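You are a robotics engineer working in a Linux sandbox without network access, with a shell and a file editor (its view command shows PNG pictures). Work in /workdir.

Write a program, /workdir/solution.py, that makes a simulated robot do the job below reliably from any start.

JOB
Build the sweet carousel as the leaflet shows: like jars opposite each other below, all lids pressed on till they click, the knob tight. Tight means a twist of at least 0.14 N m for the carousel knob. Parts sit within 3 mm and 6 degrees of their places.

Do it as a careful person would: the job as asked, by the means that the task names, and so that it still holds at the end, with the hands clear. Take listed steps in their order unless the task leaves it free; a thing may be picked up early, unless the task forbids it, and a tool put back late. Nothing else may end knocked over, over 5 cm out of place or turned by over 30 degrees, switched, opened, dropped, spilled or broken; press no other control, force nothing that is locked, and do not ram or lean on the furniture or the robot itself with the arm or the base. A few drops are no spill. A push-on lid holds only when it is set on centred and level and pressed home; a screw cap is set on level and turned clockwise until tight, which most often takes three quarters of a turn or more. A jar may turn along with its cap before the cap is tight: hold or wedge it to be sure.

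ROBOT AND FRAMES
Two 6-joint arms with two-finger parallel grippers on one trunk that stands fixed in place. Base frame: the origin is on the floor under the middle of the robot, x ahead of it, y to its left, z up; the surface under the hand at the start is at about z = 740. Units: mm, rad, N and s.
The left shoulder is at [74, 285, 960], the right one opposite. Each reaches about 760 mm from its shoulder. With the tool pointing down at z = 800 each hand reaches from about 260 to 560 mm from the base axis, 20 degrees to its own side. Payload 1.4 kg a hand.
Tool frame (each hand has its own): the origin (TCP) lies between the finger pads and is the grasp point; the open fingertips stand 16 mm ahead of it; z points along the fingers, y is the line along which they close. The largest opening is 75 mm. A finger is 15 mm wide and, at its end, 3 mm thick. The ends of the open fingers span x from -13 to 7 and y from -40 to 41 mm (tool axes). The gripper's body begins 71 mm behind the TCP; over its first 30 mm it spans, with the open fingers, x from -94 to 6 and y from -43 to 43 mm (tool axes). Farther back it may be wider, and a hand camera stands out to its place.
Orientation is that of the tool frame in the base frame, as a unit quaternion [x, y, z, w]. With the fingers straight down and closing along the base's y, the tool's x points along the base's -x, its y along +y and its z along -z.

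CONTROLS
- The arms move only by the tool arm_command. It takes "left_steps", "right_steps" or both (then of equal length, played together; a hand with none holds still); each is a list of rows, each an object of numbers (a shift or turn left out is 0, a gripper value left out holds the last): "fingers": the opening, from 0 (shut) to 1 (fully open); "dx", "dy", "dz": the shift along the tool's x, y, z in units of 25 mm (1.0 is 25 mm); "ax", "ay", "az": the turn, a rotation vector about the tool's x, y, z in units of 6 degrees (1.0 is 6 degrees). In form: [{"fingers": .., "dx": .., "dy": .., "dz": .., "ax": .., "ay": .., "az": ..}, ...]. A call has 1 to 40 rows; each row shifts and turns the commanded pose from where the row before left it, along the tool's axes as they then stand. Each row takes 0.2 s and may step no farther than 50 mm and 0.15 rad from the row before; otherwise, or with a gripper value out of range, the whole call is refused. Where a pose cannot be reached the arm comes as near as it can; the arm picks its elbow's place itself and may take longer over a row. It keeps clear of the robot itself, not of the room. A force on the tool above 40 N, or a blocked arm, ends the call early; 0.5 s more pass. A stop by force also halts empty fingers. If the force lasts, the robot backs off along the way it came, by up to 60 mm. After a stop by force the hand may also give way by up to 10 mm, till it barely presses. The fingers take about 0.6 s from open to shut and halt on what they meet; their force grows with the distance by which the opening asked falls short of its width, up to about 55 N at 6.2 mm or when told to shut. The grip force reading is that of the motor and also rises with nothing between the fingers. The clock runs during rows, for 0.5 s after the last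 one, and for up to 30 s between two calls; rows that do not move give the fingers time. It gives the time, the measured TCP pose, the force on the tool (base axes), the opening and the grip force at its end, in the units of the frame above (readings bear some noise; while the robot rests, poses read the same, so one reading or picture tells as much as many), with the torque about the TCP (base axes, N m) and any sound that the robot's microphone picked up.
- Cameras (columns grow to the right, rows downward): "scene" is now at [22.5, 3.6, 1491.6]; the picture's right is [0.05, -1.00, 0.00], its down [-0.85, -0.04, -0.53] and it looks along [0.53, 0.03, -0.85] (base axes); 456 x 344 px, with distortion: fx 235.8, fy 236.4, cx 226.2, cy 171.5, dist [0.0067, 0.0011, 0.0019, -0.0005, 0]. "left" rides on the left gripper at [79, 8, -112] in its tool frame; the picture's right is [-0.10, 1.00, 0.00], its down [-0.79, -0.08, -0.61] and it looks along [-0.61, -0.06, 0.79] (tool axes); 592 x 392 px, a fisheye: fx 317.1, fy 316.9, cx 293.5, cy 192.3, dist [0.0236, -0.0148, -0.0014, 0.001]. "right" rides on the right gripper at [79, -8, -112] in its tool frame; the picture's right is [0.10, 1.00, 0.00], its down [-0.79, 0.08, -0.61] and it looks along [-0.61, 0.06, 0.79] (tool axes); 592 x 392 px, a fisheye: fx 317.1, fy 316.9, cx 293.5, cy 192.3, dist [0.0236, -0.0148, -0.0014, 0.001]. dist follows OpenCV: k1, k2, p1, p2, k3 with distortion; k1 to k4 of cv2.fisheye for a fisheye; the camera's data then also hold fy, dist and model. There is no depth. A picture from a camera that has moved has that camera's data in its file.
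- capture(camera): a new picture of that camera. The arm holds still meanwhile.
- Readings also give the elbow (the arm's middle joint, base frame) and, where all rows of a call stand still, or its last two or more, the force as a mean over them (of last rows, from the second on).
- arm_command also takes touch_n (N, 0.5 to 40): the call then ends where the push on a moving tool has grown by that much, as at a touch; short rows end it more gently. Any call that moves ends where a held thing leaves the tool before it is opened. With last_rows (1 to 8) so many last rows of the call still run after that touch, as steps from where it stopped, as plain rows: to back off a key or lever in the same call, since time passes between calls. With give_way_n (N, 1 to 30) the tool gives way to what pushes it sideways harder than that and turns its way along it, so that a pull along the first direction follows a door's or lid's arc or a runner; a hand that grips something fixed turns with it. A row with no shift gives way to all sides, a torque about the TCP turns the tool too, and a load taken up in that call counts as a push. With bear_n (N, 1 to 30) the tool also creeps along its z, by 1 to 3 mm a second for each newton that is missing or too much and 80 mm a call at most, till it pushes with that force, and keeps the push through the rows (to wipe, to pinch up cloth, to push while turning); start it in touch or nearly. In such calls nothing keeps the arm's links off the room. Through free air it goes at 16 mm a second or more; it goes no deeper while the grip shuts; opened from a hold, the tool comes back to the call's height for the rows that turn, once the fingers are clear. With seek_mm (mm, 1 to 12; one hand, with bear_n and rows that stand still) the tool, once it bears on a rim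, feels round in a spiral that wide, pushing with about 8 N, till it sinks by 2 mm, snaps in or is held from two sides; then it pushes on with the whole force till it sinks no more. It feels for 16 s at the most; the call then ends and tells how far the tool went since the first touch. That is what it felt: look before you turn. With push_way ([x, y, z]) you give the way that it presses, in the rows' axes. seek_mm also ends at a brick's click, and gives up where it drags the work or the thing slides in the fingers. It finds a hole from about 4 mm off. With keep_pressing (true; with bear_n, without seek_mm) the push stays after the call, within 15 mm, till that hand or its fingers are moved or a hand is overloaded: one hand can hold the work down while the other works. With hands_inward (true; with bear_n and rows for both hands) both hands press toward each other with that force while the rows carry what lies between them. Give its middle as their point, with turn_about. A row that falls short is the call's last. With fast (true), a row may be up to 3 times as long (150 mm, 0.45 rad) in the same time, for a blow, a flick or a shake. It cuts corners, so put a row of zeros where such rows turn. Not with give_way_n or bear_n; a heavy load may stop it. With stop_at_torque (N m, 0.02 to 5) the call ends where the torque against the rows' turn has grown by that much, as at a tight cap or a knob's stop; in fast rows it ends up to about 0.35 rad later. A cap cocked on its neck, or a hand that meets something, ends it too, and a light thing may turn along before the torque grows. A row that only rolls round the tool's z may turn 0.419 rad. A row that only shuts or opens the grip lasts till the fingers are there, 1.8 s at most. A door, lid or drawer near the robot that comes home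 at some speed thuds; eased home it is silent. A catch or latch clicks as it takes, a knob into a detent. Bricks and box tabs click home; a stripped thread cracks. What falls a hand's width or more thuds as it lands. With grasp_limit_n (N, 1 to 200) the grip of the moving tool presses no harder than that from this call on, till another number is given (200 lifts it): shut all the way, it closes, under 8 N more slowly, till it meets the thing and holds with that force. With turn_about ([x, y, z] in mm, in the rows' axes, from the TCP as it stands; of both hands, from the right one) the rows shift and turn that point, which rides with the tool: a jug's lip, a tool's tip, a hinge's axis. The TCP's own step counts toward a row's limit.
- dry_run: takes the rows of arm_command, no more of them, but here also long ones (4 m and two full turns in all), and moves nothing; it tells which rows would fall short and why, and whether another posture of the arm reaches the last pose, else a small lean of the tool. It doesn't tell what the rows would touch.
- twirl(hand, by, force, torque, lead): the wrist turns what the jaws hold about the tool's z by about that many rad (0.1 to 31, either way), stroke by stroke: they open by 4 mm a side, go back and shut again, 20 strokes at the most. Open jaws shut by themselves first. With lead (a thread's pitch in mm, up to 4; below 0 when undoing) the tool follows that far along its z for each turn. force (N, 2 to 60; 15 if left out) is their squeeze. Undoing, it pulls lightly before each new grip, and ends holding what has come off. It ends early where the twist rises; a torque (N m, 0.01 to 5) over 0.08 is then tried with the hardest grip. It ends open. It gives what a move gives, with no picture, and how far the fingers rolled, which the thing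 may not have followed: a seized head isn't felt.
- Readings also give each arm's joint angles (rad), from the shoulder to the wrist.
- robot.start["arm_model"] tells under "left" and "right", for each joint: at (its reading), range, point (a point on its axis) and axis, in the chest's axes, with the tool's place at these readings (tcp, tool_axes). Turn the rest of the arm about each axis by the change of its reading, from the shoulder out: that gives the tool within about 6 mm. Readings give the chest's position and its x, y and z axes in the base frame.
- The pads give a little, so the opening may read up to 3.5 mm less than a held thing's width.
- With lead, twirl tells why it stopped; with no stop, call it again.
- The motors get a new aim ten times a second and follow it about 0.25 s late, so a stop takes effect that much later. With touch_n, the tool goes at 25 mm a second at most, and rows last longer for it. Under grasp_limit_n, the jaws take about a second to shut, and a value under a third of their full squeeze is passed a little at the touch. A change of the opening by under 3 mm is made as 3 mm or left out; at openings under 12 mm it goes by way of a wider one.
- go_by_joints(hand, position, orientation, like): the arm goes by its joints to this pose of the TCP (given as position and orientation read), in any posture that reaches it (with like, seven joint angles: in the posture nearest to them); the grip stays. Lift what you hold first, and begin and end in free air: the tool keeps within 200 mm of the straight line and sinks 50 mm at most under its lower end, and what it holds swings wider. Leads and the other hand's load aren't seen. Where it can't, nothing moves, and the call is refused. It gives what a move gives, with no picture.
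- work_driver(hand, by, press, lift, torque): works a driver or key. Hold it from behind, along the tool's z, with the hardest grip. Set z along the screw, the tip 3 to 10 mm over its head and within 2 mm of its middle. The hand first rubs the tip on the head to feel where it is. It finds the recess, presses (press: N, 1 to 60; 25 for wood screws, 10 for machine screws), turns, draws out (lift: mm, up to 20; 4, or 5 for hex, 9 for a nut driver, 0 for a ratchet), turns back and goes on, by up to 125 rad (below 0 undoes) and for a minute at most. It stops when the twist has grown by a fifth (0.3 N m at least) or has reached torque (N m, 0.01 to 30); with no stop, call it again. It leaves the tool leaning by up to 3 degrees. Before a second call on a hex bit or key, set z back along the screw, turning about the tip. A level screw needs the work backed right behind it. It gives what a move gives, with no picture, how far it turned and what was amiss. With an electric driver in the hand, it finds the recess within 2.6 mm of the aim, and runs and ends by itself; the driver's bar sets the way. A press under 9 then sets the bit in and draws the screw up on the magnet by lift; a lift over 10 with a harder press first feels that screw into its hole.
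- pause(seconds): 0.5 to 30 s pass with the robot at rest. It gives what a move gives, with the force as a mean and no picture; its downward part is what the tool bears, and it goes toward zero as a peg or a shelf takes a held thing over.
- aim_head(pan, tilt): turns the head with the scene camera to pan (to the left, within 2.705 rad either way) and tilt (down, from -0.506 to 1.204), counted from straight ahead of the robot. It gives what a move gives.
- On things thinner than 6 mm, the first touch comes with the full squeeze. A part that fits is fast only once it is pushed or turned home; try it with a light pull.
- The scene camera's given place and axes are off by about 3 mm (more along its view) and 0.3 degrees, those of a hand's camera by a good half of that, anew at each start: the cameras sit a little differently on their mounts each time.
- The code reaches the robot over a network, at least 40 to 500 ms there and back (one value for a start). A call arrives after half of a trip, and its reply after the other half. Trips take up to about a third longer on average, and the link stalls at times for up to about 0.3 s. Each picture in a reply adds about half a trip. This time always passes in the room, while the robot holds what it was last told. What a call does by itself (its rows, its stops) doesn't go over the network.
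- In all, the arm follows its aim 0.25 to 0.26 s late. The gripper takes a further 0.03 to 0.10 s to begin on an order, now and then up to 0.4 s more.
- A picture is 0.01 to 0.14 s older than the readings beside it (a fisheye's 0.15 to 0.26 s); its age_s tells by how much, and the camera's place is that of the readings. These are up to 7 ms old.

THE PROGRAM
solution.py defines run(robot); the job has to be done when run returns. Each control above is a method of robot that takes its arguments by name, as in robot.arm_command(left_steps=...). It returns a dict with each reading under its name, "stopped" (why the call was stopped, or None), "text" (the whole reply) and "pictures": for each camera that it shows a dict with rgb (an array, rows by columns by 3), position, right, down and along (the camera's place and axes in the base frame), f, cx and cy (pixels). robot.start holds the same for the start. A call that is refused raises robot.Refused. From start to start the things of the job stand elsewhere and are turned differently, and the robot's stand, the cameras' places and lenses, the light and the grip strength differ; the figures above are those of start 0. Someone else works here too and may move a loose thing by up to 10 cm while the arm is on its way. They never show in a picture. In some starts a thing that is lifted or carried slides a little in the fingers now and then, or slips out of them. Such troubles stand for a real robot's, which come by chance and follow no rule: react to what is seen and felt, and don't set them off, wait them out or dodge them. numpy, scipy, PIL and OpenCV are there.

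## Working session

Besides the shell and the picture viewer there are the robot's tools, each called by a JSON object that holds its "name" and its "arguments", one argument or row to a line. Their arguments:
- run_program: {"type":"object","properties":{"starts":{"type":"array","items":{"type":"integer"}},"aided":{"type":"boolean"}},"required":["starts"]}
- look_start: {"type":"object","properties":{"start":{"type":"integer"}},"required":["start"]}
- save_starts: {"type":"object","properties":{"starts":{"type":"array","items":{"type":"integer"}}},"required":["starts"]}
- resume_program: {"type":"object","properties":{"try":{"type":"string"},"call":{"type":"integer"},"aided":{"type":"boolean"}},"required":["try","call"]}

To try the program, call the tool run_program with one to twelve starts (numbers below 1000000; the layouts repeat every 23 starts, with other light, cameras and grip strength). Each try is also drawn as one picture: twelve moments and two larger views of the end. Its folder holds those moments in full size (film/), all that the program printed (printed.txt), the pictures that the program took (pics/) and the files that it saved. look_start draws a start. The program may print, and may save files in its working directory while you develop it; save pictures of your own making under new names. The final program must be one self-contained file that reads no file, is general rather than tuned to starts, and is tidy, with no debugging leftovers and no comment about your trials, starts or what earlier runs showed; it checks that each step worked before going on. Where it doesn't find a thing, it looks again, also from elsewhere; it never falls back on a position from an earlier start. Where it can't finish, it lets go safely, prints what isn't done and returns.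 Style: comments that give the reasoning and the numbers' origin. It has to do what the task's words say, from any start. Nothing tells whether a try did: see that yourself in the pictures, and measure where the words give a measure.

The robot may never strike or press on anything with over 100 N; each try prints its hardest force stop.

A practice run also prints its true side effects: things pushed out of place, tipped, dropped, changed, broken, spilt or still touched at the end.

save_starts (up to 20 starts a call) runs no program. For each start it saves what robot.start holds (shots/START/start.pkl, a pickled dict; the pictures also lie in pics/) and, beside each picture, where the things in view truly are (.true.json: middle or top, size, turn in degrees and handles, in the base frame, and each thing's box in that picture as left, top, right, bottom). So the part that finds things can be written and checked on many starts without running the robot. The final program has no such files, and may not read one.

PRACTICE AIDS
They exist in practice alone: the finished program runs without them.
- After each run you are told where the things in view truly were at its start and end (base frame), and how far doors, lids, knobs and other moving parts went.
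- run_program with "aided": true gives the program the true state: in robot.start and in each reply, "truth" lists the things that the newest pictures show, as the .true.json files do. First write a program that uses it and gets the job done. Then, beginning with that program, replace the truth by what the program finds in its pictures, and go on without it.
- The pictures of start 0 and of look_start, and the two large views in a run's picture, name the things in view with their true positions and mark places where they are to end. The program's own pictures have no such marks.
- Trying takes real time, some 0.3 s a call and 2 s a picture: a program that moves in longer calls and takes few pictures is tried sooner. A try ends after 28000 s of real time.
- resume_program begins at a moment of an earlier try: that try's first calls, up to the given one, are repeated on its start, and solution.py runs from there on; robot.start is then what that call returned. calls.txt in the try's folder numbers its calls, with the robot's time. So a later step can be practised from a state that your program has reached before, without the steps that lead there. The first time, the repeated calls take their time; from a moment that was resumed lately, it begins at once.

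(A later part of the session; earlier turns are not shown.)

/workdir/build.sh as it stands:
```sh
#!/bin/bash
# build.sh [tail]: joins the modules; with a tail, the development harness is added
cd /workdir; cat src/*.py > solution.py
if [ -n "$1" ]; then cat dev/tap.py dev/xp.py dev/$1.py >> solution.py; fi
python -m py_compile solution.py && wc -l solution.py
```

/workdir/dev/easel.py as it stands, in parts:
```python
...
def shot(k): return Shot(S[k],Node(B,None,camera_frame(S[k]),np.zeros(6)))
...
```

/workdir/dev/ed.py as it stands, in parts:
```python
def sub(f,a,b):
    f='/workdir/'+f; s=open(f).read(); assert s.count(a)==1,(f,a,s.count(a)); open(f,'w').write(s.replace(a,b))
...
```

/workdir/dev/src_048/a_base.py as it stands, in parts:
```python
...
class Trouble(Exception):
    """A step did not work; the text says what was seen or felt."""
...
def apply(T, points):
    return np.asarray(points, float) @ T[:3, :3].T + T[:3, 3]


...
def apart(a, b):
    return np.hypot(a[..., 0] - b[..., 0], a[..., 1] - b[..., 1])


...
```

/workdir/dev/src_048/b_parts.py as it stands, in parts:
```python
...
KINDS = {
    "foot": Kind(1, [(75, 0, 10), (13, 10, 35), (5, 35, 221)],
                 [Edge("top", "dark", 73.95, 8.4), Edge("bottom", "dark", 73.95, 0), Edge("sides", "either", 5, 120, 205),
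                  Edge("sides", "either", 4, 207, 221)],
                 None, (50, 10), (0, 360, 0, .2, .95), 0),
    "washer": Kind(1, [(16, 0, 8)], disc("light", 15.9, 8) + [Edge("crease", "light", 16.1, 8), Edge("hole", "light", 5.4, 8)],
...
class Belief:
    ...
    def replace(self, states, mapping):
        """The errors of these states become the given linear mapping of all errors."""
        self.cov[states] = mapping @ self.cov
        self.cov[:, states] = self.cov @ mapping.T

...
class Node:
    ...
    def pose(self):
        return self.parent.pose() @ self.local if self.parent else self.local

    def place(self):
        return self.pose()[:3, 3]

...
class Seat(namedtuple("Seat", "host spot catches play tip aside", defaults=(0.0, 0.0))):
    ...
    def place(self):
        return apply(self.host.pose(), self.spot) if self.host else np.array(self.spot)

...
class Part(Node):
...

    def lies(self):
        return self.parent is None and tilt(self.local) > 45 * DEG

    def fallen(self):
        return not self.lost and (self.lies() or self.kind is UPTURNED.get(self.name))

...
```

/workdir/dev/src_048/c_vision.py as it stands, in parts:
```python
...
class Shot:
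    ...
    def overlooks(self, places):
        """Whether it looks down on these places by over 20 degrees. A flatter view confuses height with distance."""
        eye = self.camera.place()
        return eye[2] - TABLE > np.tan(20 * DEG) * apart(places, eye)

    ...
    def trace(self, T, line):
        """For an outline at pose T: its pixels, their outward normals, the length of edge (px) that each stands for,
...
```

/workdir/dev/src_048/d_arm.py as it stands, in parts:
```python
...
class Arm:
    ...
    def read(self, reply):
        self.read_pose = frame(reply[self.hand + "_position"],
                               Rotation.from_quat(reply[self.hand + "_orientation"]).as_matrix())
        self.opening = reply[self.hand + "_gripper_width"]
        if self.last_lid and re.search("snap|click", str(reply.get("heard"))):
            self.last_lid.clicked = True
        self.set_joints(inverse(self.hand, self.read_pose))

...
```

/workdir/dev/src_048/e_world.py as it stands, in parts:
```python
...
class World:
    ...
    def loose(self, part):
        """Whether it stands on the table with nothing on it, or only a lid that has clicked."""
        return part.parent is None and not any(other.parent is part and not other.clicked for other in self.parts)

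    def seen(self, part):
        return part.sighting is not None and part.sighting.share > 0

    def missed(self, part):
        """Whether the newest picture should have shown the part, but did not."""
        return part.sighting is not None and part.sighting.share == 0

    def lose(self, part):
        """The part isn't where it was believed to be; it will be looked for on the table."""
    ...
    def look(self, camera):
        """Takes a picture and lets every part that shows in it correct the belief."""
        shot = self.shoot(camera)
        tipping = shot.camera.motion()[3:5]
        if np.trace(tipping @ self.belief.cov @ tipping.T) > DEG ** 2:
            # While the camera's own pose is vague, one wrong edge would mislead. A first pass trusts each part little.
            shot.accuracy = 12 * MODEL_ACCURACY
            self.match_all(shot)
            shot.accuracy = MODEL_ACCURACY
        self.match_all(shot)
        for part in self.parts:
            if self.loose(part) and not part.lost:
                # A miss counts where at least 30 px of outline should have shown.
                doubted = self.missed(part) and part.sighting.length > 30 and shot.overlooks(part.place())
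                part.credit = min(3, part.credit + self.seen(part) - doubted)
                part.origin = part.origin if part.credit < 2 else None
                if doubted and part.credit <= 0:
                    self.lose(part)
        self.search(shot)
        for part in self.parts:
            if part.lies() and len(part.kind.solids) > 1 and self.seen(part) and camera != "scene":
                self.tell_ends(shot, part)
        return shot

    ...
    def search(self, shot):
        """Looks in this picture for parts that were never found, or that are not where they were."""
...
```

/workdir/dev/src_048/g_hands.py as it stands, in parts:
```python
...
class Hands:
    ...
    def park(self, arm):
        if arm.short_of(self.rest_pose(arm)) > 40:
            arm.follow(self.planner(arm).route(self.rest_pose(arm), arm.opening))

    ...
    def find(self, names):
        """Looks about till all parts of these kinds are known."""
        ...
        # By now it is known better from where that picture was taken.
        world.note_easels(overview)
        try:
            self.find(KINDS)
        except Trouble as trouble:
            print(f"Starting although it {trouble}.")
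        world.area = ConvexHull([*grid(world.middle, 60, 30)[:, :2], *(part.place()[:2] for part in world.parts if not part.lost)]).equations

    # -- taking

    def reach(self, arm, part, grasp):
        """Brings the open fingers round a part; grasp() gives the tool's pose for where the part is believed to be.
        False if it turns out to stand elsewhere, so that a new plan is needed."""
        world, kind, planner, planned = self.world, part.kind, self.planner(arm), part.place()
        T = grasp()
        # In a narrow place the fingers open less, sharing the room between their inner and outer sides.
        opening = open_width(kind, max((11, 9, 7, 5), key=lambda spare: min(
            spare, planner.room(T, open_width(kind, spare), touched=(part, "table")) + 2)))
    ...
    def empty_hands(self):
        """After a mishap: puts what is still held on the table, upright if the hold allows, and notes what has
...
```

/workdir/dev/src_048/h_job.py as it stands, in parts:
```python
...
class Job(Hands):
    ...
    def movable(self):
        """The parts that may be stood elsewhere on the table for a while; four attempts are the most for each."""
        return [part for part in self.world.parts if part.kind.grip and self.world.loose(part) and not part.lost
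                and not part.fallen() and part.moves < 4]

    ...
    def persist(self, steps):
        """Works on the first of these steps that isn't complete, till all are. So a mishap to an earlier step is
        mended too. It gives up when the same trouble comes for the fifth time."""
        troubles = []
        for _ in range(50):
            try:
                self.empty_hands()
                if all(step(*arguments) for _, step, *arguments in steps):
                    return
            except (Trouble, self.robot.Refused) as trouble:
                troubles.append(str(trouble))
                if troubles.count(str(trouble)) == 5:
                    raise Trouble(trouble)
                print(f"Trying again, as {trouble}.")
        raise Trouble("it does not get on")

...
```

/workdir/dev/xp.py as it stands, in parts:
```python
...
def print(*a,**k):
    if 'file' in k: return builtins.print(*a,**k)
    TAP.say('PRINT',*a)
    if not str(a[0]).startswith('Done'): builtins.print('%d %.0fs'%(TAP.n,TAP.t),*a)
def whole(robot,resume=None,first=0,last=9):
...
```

```bash
cd /workdir && PYTHONPATH=dev python - <<'E'
from ed import *
sub('src/e_world.py','''        for part in self.parts:
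            if self.loose(part) and not part.lost:
                # A miss counts where at least 30 px of outline should have shown.
                doubted = self.missed(part) and part.sighting.length > 30 and shot.overlooks(part.place())
                part.credit = min(3, part.credit + self.seen(part) - doubted)
                part.origin = part.origin if part.credit < 2 else None
                if doubted and part.credit <= 0:
                    self.lose(part)
        self.search(shot)
''','''        for part in self.on_table():
            # A miss counts where at least 30 px of outline should have shown.
            doubted = self.missed(part) and part.sighting.length > 30 and shot.overlooks(part.place())
            part.credit = min(3, part.credit + self.seen(part) - doubted)
            part.origin = part.origin if part.credit < 2 else None
            if doubted and part.credit <= 0:
                self.lose(part)
        for a, b in itertools.combinations(self.on_table(), 2):
            # Two parts can't be in one spot, so one of them has been matched to the other's edges.
            if not a.lost and not b.lost and apart(a.middle(), b.middle()) < max(a.kind.solids[0][0], b.kind.solids[0][0]):
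                self.lose(min(a, b, key=lambda part: (part.credit, self.seen(part) and part.sighting.share)))
        self.search(shot)
''')
sub('src/e_world.py','''    def seen(self, part):''','''    def on_table(self):
        return [part for part in self.parts if self.loose(part) and not part.lost]

    def seen(self, part):''')
sub('src/b_parts.py','''    def lies(self):''','''    def middle(self):
        return apply(self.pose(), [0, 0, self.kind.solids[-1][2] / 2])

    def lies(self):''')
sub('src/h_job.py','''        return [part for part in self.world.parts if part.kind.grip and self.world.loose(part) and not part.lost
                and not part.fallen() and part.moves < 4]''','''        return [part for part in self.world.on_table() if part.kind.grip and not part.fallen() and part.moves < 4]''')
sub('src/h_job.py','''        mended too. It gives up when the same trouble comes for the fifth time."""
        troubles = []
        for _ in range(50):
            try:
                self.empty_hands()
                if all(step(*arguments) for _, step, *arguments in steps):
                    return
            except (Trouble, self.robot.Refused) as trouble:
                troubles.append(str(trouble))
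                if troubles.count(str(trouble)) == 5:
                    raise Trouble(trouble)
                print(f"Trying again, as {trouble}.")
''','''        mended too. When the same trouble comes for the third time, the table is looked over afresh; at the sixth time
        it gives up."""
        troubles, times = [], 0
        for _ in range(60):
            try:
                self.empty_hands()
                if times == 3:
                    times = 0
                    self.look_afresh()
                if all(step(*arguments) for _, step, *arguments in steps):
                    return
            except (Trouble, self.robot.Refused) as trouble:
                troubles.append(str(trouble))
                times = troubles.count(str(trouble))
                if times == 6:
                    raise Trouble(trouble)
                print(f"Trying again, as {trouble}.")
''')
sub('src/g_hands.py','''    # -- taking
''','''    def look_afresh(self):
        """Finds the loose parts anew, in case one is mistaken for another. Meanwhile the arms keep clear of where they were."""
        for arm in self.arms:
            self.park(arm)
        self.world.upset = True
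        for part in self.world.on_table():
            self.world.lose(part)
        self.find(KINDS)

    # -- taking
''')
E
grep -n "def find" -A18 src/g_hands.py | head -5; python - <<'E'
import re
for f in ['/workdir/src/%s'%x for x in ('b_parts.py','c_vision.py','d_arm.py','e_world.py','f_plan.py','g_hands.py','h_job.py')]:
    L=open(f).read().split('\n'); print(f[-12:],sum(len(l)>120 for l in L),max(map(len,L)))
E
```

```text
102:    def find(self, names):
103-        """Looks about till all parts of these kinds are known."""
104-        world, views = self.world, self.views()
105-        while self.absent(names):
106-            if next(views, self) is self:
c/b_parts.py 7 135
/c_vision.py 6 135
src/d_arm.py 6 134
c/e_world.py 8 128
rc/f_plan.py 9 134
c/g_hands.py 11 141
src/h_job.py 10 133
```

```bash
cd /workdir && cat > dev/t19.py <<'E'
def main(robot):
    Part.middle=lambda s: np.array([1000.*s.states.start,0,0])
    whole(robot,'/workdir/runs/048_start64/ck_7.pkl',7,8)
E
./build.sh t19; grep "CHECKPOINT 7" runs/048_start64/trace.txt
```

```text
2585 solution.py
[429 1090s] CHECKPOINT 7
```

{"name": "resume_program", "arguments": {
  "try": "048_start64",
  "call": 429,
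  "aided": true
}}

```text
start 64: the program ran to its end; ended at 1262 s after 75 calls; force stops 0; side effects: none; picture: runs/049_start64/film.png
truly, at the start (base frame, mm): carousel foot middle [565.0, -8.0, 850.0], turned -84.0 degrees; nylon washer middle [423.0, -4.0, 744.0], turned 145.0 degrees; large carousel tier middle [562.0, 342.0, 755.0], turned -83.0 degrees; lemon drop jar middle [539.0, -145.0, 774.0], turned -125.0 degrees; grape drop jar middle [548.0, -324.0, 774.0], turned 70.0 degrees; lemon drop jar middle [652.0, -337.0, 774.0], turned -70.0 degrees; grape drop jar middle [600.0, -502.0, 774.0], turned -51.0 degrees; small carousel tier middle [425.0, 168.0, 770.0], turned -90.0 degrees; mint drop jar middle [521.0, -230.0, 768.0], turned 8.0 degrees; mint drop jar middle [368.0, -150.0, 768.0], turned 82.0 degrees; mint drop jar middle [478.0, -466.0, 768.0], turned -132.0 degrees; spindle sleeve middle [610.0, 120.0, 777.0], turned -99.0 degrees; large jar lid middle [391.0, -80.0, 747.0], turned -1.0 degrees; large jar lid middle [667.0, -240.0, 747.0], turned -20.0 degrees; large jar lid middle [346.0, -227.0, 747.0], turned 169.0 degrees; large jar lid middle [419.0, -362.0, 747.0], turned -94.0 degrees
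truly, at the end (base frame, mm): carousel foot middle [565.0, -8.0, 850.0], turned -84.0 degrees; large carousel tier middle [565.0, -9.0, 798.0], turned -102.0 degrees; lemon drop jar middle [600.0, -62.0, 820.0], turned -110.0 degrees; grape drop jar middle [619.0, 27.0, 820.0], turned -65.0 degrees; lemon drop jar middle [531.0, 44.0, 820.0], turned -94.0 degrees; grape drop jar middle [512.0, -44.0, 820.0], turned 13.0 degrees; small carousel tier middle [564.0, -9.0, 918.0], turned 140.0 degrees; mint drop jar middle [611.0, -31.0, 919.0], turned -107.0 degrees; mint drop jar middle [561.0, 43.0, 919.0], turned 36.0 degrees; mint drop jar middle [522.0, -38.0, 919.0], turned -81.0 degrees; spindle sleeve middle [565.0, -8.0, 850.0], turned -111.0 degrees; large jar lid middle [619.0, 27.0, 853.0], turned -166.0 degrees; large jar lid middle [512.0, -44.0, 853.0], turned 168.0 degrees; large jar lid middle [531.0, 44.0, 853.0], turned -100.0 degrees; small jar lid middle [471.0, -298.0, 747.0], turned -73.0 degrees; small jar lid middle [445.0, -226.0, 747.0], turned -8.0 degrees
446 1125s Trying again, as no arm can bring the mint jar to its place.
448 1130s Trying again, as no arm can bring the mint jar to its place.
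450 1134s Trying again, as no arm can bring the mint jar to its place.
504 1262s end
```

```bash
cd /workdir && cat > dev/summ.py <<'E'
import sys,glob,re,collections
for d in sorted(glob.glob(f'/workdir/runs/{sys.argv[1]}_*')):
    T=open(d+'/trace.txt').read().split('\n'); c=collections.Counter(); ev=[]; pushes=[]; last=None; offs=[]; tl=[]
    for l in T:
        w=l.split()
        if len(w)<3: continue
        k=w[2]; c[k]+=1
        if k=='lose': ev.append(w[0][1:]+':'+re.sub(r'\s+',',',l.split('lose ')[1]).replace('[,','['))
        if k=='push' and int(w[3])>6: last=int(w[3])
        if k=='fitted' and last: pushes.append(last); last=None
        if k=='TEXT' and 'left the' not in l and 'snap' not in l: ev.append(w[0][1:]+' TEXT '+' '.join(w[3:12]))
    print(d[-7:],'wig',c['wiggle'],'handon',c['hand_on'],'turn',c['turn_tier'],'stand',c['stand_up'],'bring',c['bring'],'push',pushes,*ev[:9])
E
python dev/summ.py 048
```

```text
start58 wig 2 handon 2 turn 8 stand 0 bring 23 push [17, 21, 17, 17, 17, 17, 17] 6:ss0[281,20,740] 16:ss0[184,-172,740] 154:lj0[608,20,799] 206:lj0[612,23,740]
start59 wig 2 handon 0 turn 8 stand 0 bring 19 push [21, 17, 21, 17, 17, 17, 17] 24:ff0[498,211,740]
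start61 wig 2 handon 1 turn 9 stand 0 bring 22 push [17, 21, 21, 17, 17, 17, 17] 254:wl1[477,-63,740] 447:mj2[409,-64,797]
start62 wig 5 handon 1 turn 8 stand 0 bring 20 push [17, 17, 17, 17, 17, 17, 17]
start63 wig 3 handon 0 turn 8 stand 0 bring 21 push [17, 17, 17, 17, 17, 17, 17] 129:gj1[557,-242,740] 135:lj0[573,-138,802]
start64 wig 1 handon 0 turn 2 stand 0 bring 15 push [21, 17, 21, 17] 71:gj1[542,-329,792]
start65 wig 3 handon 1 turn 7 stand 0 bring 20 push [21, 17, 17, 21, 17, 17, 17]
start66 wig 5 handon 1 turn 5 stand 0 bring 22 push [17, 21, 19, 17, 17, 17, 17] 107:gj0[635,-136,802] 342:st0[424,268,800]
start67 wig 2 handon 0 turn 4 stand 0 bring 20 push [17, 17, 17, 17, 17, 17, 17]
start68 wig 3 handon 0 turn 7 stand 0 bring 19 push [17, 21, 17, 17, 17, 17, 17]
start69 wig 1 handon 0 turn 6 stand 0 bring 19 push [21, 19, 17, 17, 17, 17, 17]
start70 wig 0 handon 1 turn 5 stand 0 bring 20 push [21, 17, 17, 17, 17, 17, 17]
```

```bash
cd /workdir && awk 'length>120 {print FILENAME":"FNR":"$0}' src/*.py | sed 's/^src.//'; python -m pyflakes --version 2>/dev/null; python -m pycodestyle --version 2>/dev/null
```

```text
b_parts.py:12:# solids: cylinders (radius, bottom, top). grip: the radius where it is taken, the fingertips' usual and greatest height.
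b_parts.py:28:    edges = [Edge("low", mix, radius, label[0]), Edge("high", mix, radius, label[1]), Edge("sides", mix, radius, *label)]
b_parts.py:43:                 [Edge("top", "dark", 73.95, 8.4), Edge("bottom", "dark", 73.95, 0), Edge("sides", "either", 5, 120, 205),
b_parts.py:46:    "washer": Kind(1, [(16, 0, 8)], disc("light", 15.9, 8) + [Edge("crease", "light", 16.1, 8), Edge("hole", "light", 5.4, 8)],
b_parts.py:54:    "sleeve": Kind(1, [(11, 0, 75)], [Edge("rim", "light", 11, 75), Edge("hole", "light", 5.3, 75), Edge("sides", "either", 11, 0, 75),
b_parts.py:69:        edges=[Edge("top", "brass", 8.6, 32), Edge("bottom", "brass", 13.5, 2.5), Edge("sides", "brass", 13.7, 2.5, 13.5),
b_parts.py:113:    return line._replace(points=apply(T, line.points), along=line.along @ T[:3, :3].T, outward=line.outward @ T[:3, :3].T)
c_vision.py:87:        profile = sum(self.sample(self.image, across + k * (normal[:, ::-1] * [1, -1])[:, None]) for k in (-1, 0, 1)) / 3
c_vision.py:106:    covered |= (eye[2] > PLATE[2]) & (points[:, 2] < PLATE[2]) & (crossing[:, 0] < PLATE[0] + 6) & (abs(crossing[:, 1]) < PLATE[1] + 6)
c_vision.py:140:    counts = next(n for n in (np.floor(3 * sizes / fine) for fine in 1.5 * 1.2 ** np.arange(60)) if (2 * n + 1).prod() < 4000)
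c_vision.py:200:            uv, ahead, outside = (shot.project(places[:, None] + np.einsum("gij,nj->gni", turns, (line.points + by)[some]))
c_vision.py:232:        inside, outside = (shot.sample(light, shot.project(places[:, None] + (centre + size * edges) @ turn(2, angle).T)).min(2)
c_vision.py:239:            cost, place, angle = cheapest(best(grid(place, 5 * step, step), angle + k * step / 3 * DEG, band) for k in range(-2, 3))
d_arm.py:15:ARM_SPREADS = np.r_[6, 4, 4, .012, .018, .005, np.full(6, .035), .003, .003, .006, .008, np.full(6, .0015), np.full(6, .0015)]
d_arm.py:45:BODY = np.array([(x, 0, -125, 9) for x in (50, 30, 10)] + [(x, y, -80, 15) for x in (-79, -56, -32, -9) for y in (-28, 0, 28)]
d_arm.py:93:        return [dict(zip(("dx", "dy", "dz", "ax", "ay", "az"), np.r_[shift / 25, piece / (6 * DEG)].tolist())) for shift in shifts]
d_arm.py:185:        """A cost for working with the elbow under 0.5 rad from straight, where friction lets the hand stray by 10 mm."""
d_arm.py:191:        fingers = np.vstack([(FINGER + [0, width / 2, 0, 0]) * [1, side, 1, 1] for width in np.ravel(opening) for side in (1, -1)])
d_arm.py:276:    return frame(A[:3, 3] + u * (B[:3, 3] - A[:3, 3]), A[:3, :3] @ nudge(np.r_[0, 0, 0, u * rotvec(A[:3, :3].T @ B[:3, :3])])[:3, :3])
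e_world.py:45:        arm.set_joints(inverse(camera, frame(arm.read_pose[:3, 3], (camera_frame(picture) @ invert(arm.mount))[:3, :3])))
e_world.py:146:            if not a.lost and not b.lost and apart(a.middle(), b.middle()) < max(a.kind.solids[0][0], b.kind.solids[0][0]):
e_world.py:159:            seen = fit_outline(shot, ways[i], self.outlines(shot, [part])[part], np.diag(first_doubt(part.kind, ways[i]) ** 2))
e_world.py:174:        ahead = [part for part in self.parts if not part.lost and apply(invert(shot.camera.pose()), part.place())[2] > -60]
e_world.py:280:            likely = (reach < 800) & (reach > 120) & shot.overlooks(places) & (self.outside(places) < (999 if unknown else 130))
e_world.py:320:                    pose[2, 3] < TABLE + 20 and apart(pose[:3, 3], place) < part.kind.solids[0][0] + kind.solids[0][0] - 6
e_world.py:323:            # A thing that stands on the table has table around it, which a lamp's glare makes up to 2.6 times as bright.
e_world.py:325:            around, plain = (tinted(shot.sample(shot.image, uv) / colour, (0, 360, 0, .5, most)).mean() for most in (2.6, 1.6))
f_plan.py:9:ROBOT_BLOBS = np.array([blob((PLATE[0] - 108, y, 0), 110, PLATE[2]) for y in np.linspace(108 - PLATE[1], PLATE[1] - 108, 13)]
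f_plan.py:23:        blobs += [blob(apply(T, [0, 0, bottom + (2 * i + 1) * half]), radius, half * abs(T[2, 2]) + radius * slant) for i in range(n)]
f_plan.py:41:    stretched, lean = lean == STRETCH, min(lean, 60 * DEG - np.arcsin(max((TABLE + 20.5 - place[2] - highest) / 156, -1)))
f_plan.py:91:    return shifted(T, hover_height(kind) * UP - np.interp(np.pi - tilt(T), (45 * DEG, 55 * DEG), (0, 8)) * ray(heading_of(T)))
f_plan.py:107:                    for name, (radius, bottom, top) in LADEN_TIERS.items() if name in built for foot in world.named("foot")]
f_plan.py:163:        strain, heading = self.best_heading(place, poses, (open_width(part.kind, 7), 0), touched=(part, "table"), gone=gone)
f_plan.py:175:                place, lambda heading: [tool_for(hold, place + height * UP, heading) for height in (top + 22, slide + spare)],
f_plan.py:211:        ways += [[start, unwound(via(start, 340, height)), unwound(via(goal, 340, height)), goal] for height in (930, 1010)]
f_plan.py:223:                gap, joints = np.min([(30, 0), *(free + np.linalg.norm(T[:3, 3] - end) / [7, 400] for end, free in ends)], 0)
g_hands.py:48:        ways = [up * UP - back * ray(heading_of(start)) for back, up in ((45, 45), (20, 50), (60, 20), (0, 50), (50, 0))]
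g_hands.py:49:        strains = [planner.strain([shifted(start, u * way) for u in (.5, 1)], arm.opening, touched=touched) for way in ways]
g_hands.py:58:        for off, more, further in itertools.product(np.arange(-60, 61, 20) * DEG, np.array([0, -12, 12, -24]) * DEG, (0, 50, 100)):
g_hands.py:61:            eye = place - (distance + further) * (np.cos(slope + more) * ray(own + aside + off) - np.sin(slope + more) * UP)
g_hands.py:89:                yield self.peek(arm, np.r_[(shoulder(arm.hand) + radius * ray(own - SIDE[arm.hand] * off))[:2], TABLE], 330, 55 * DEG)
g_hands.py:135:        world.area = ConvexHull([*grid(world.middle, 60, 30)[:, :2], *(part.place()[:2] for part in world.parts if not part.lost)]).equations
g_hands.py:138:        """Finds the loose parts anew, in case one is mistaken for another. Meanwhile the arms keep clear of where they were."""
g_hands.py:177:            if np.linalg.norm(miss) < 4.5 and arm.lowest(arm.pose(), opening) < part.place()[2] + kind.solids[-1][2] - 3:
g_hands.py:230:        asides = [-15 * ray(heading_of(start))] + [far * ray(angle * DEG) for far in (30, 60) for angle in range(0, 360, 45)]
g_hands.py:371:                resting(part.kind, hold, tip), places[i] + 30 * UP, bearing(places[i] - shoulder(arm.hand)) + aside)) > .1)
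g_hands.py:374:                strain = now.setting(part, hold, seat)[0] + 10 / room[i] + aside ** 2 + lays * apart(places[i], shoulder(arm.hand)) / 100
h_job.py:63:                picks[arm, lean] = cheapest((planner.pick(part, lean)[0] + unease + part.grudge(arm, lean), part) for part in parts)
h_job.py:67:            yield (cost + more, self.turn_tier, seat.tier(), angle) if angle else (cost + more, self.bring, arm, part, lean, seat)
h_job.py:79:                return self.find([part.name]) if part.origin else self.stand_up(part) if part.lies() else self.lay_down(part)
h_job.py:86:        cost, action, *arguments = cheapest(plan for name, parts in kinds.items() for plan in self.plans(parts, seats[name]))
h_job.py:179:            for end, lean, roll in itertools.product((1, -1), np.arange(-30, 61, 6) * DEG, np.arange(-30, 31, 15) * DEG):
h_job.py:189:                    ways.append((cost + (tip / most_tip) ** 2 + (min(upright - tip, 0) / (25 * DEG)) ** 2, arm, upright, grasp, tip))
h_job.py:245:                options += [(strain + 3 * (1 - share), arm, *how, share * angle) for how, strain in worst.items() if share > .3]
h_job.py:375:                reply = arm.follow([at(span * (1 - 2 * u), -1 - sink * u) for u in pace(2 * span / .13)[:-3]], free=False, rest=0)
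h_job.py:414:        pockets = [Seat(tier, np.r_[place, POCKET_FLOOR], (POCKET_DEPTH,), play(.7, .4, .7)) for place in tier.kind.pockets]
h_job.py:437:            self.advance({name: [Seat(jar, np.array([0, 0, jar.kind.solids[-1][2] - LID_DEPTH]), (LID_DEPTH,), play(.3, .7, 1))
```

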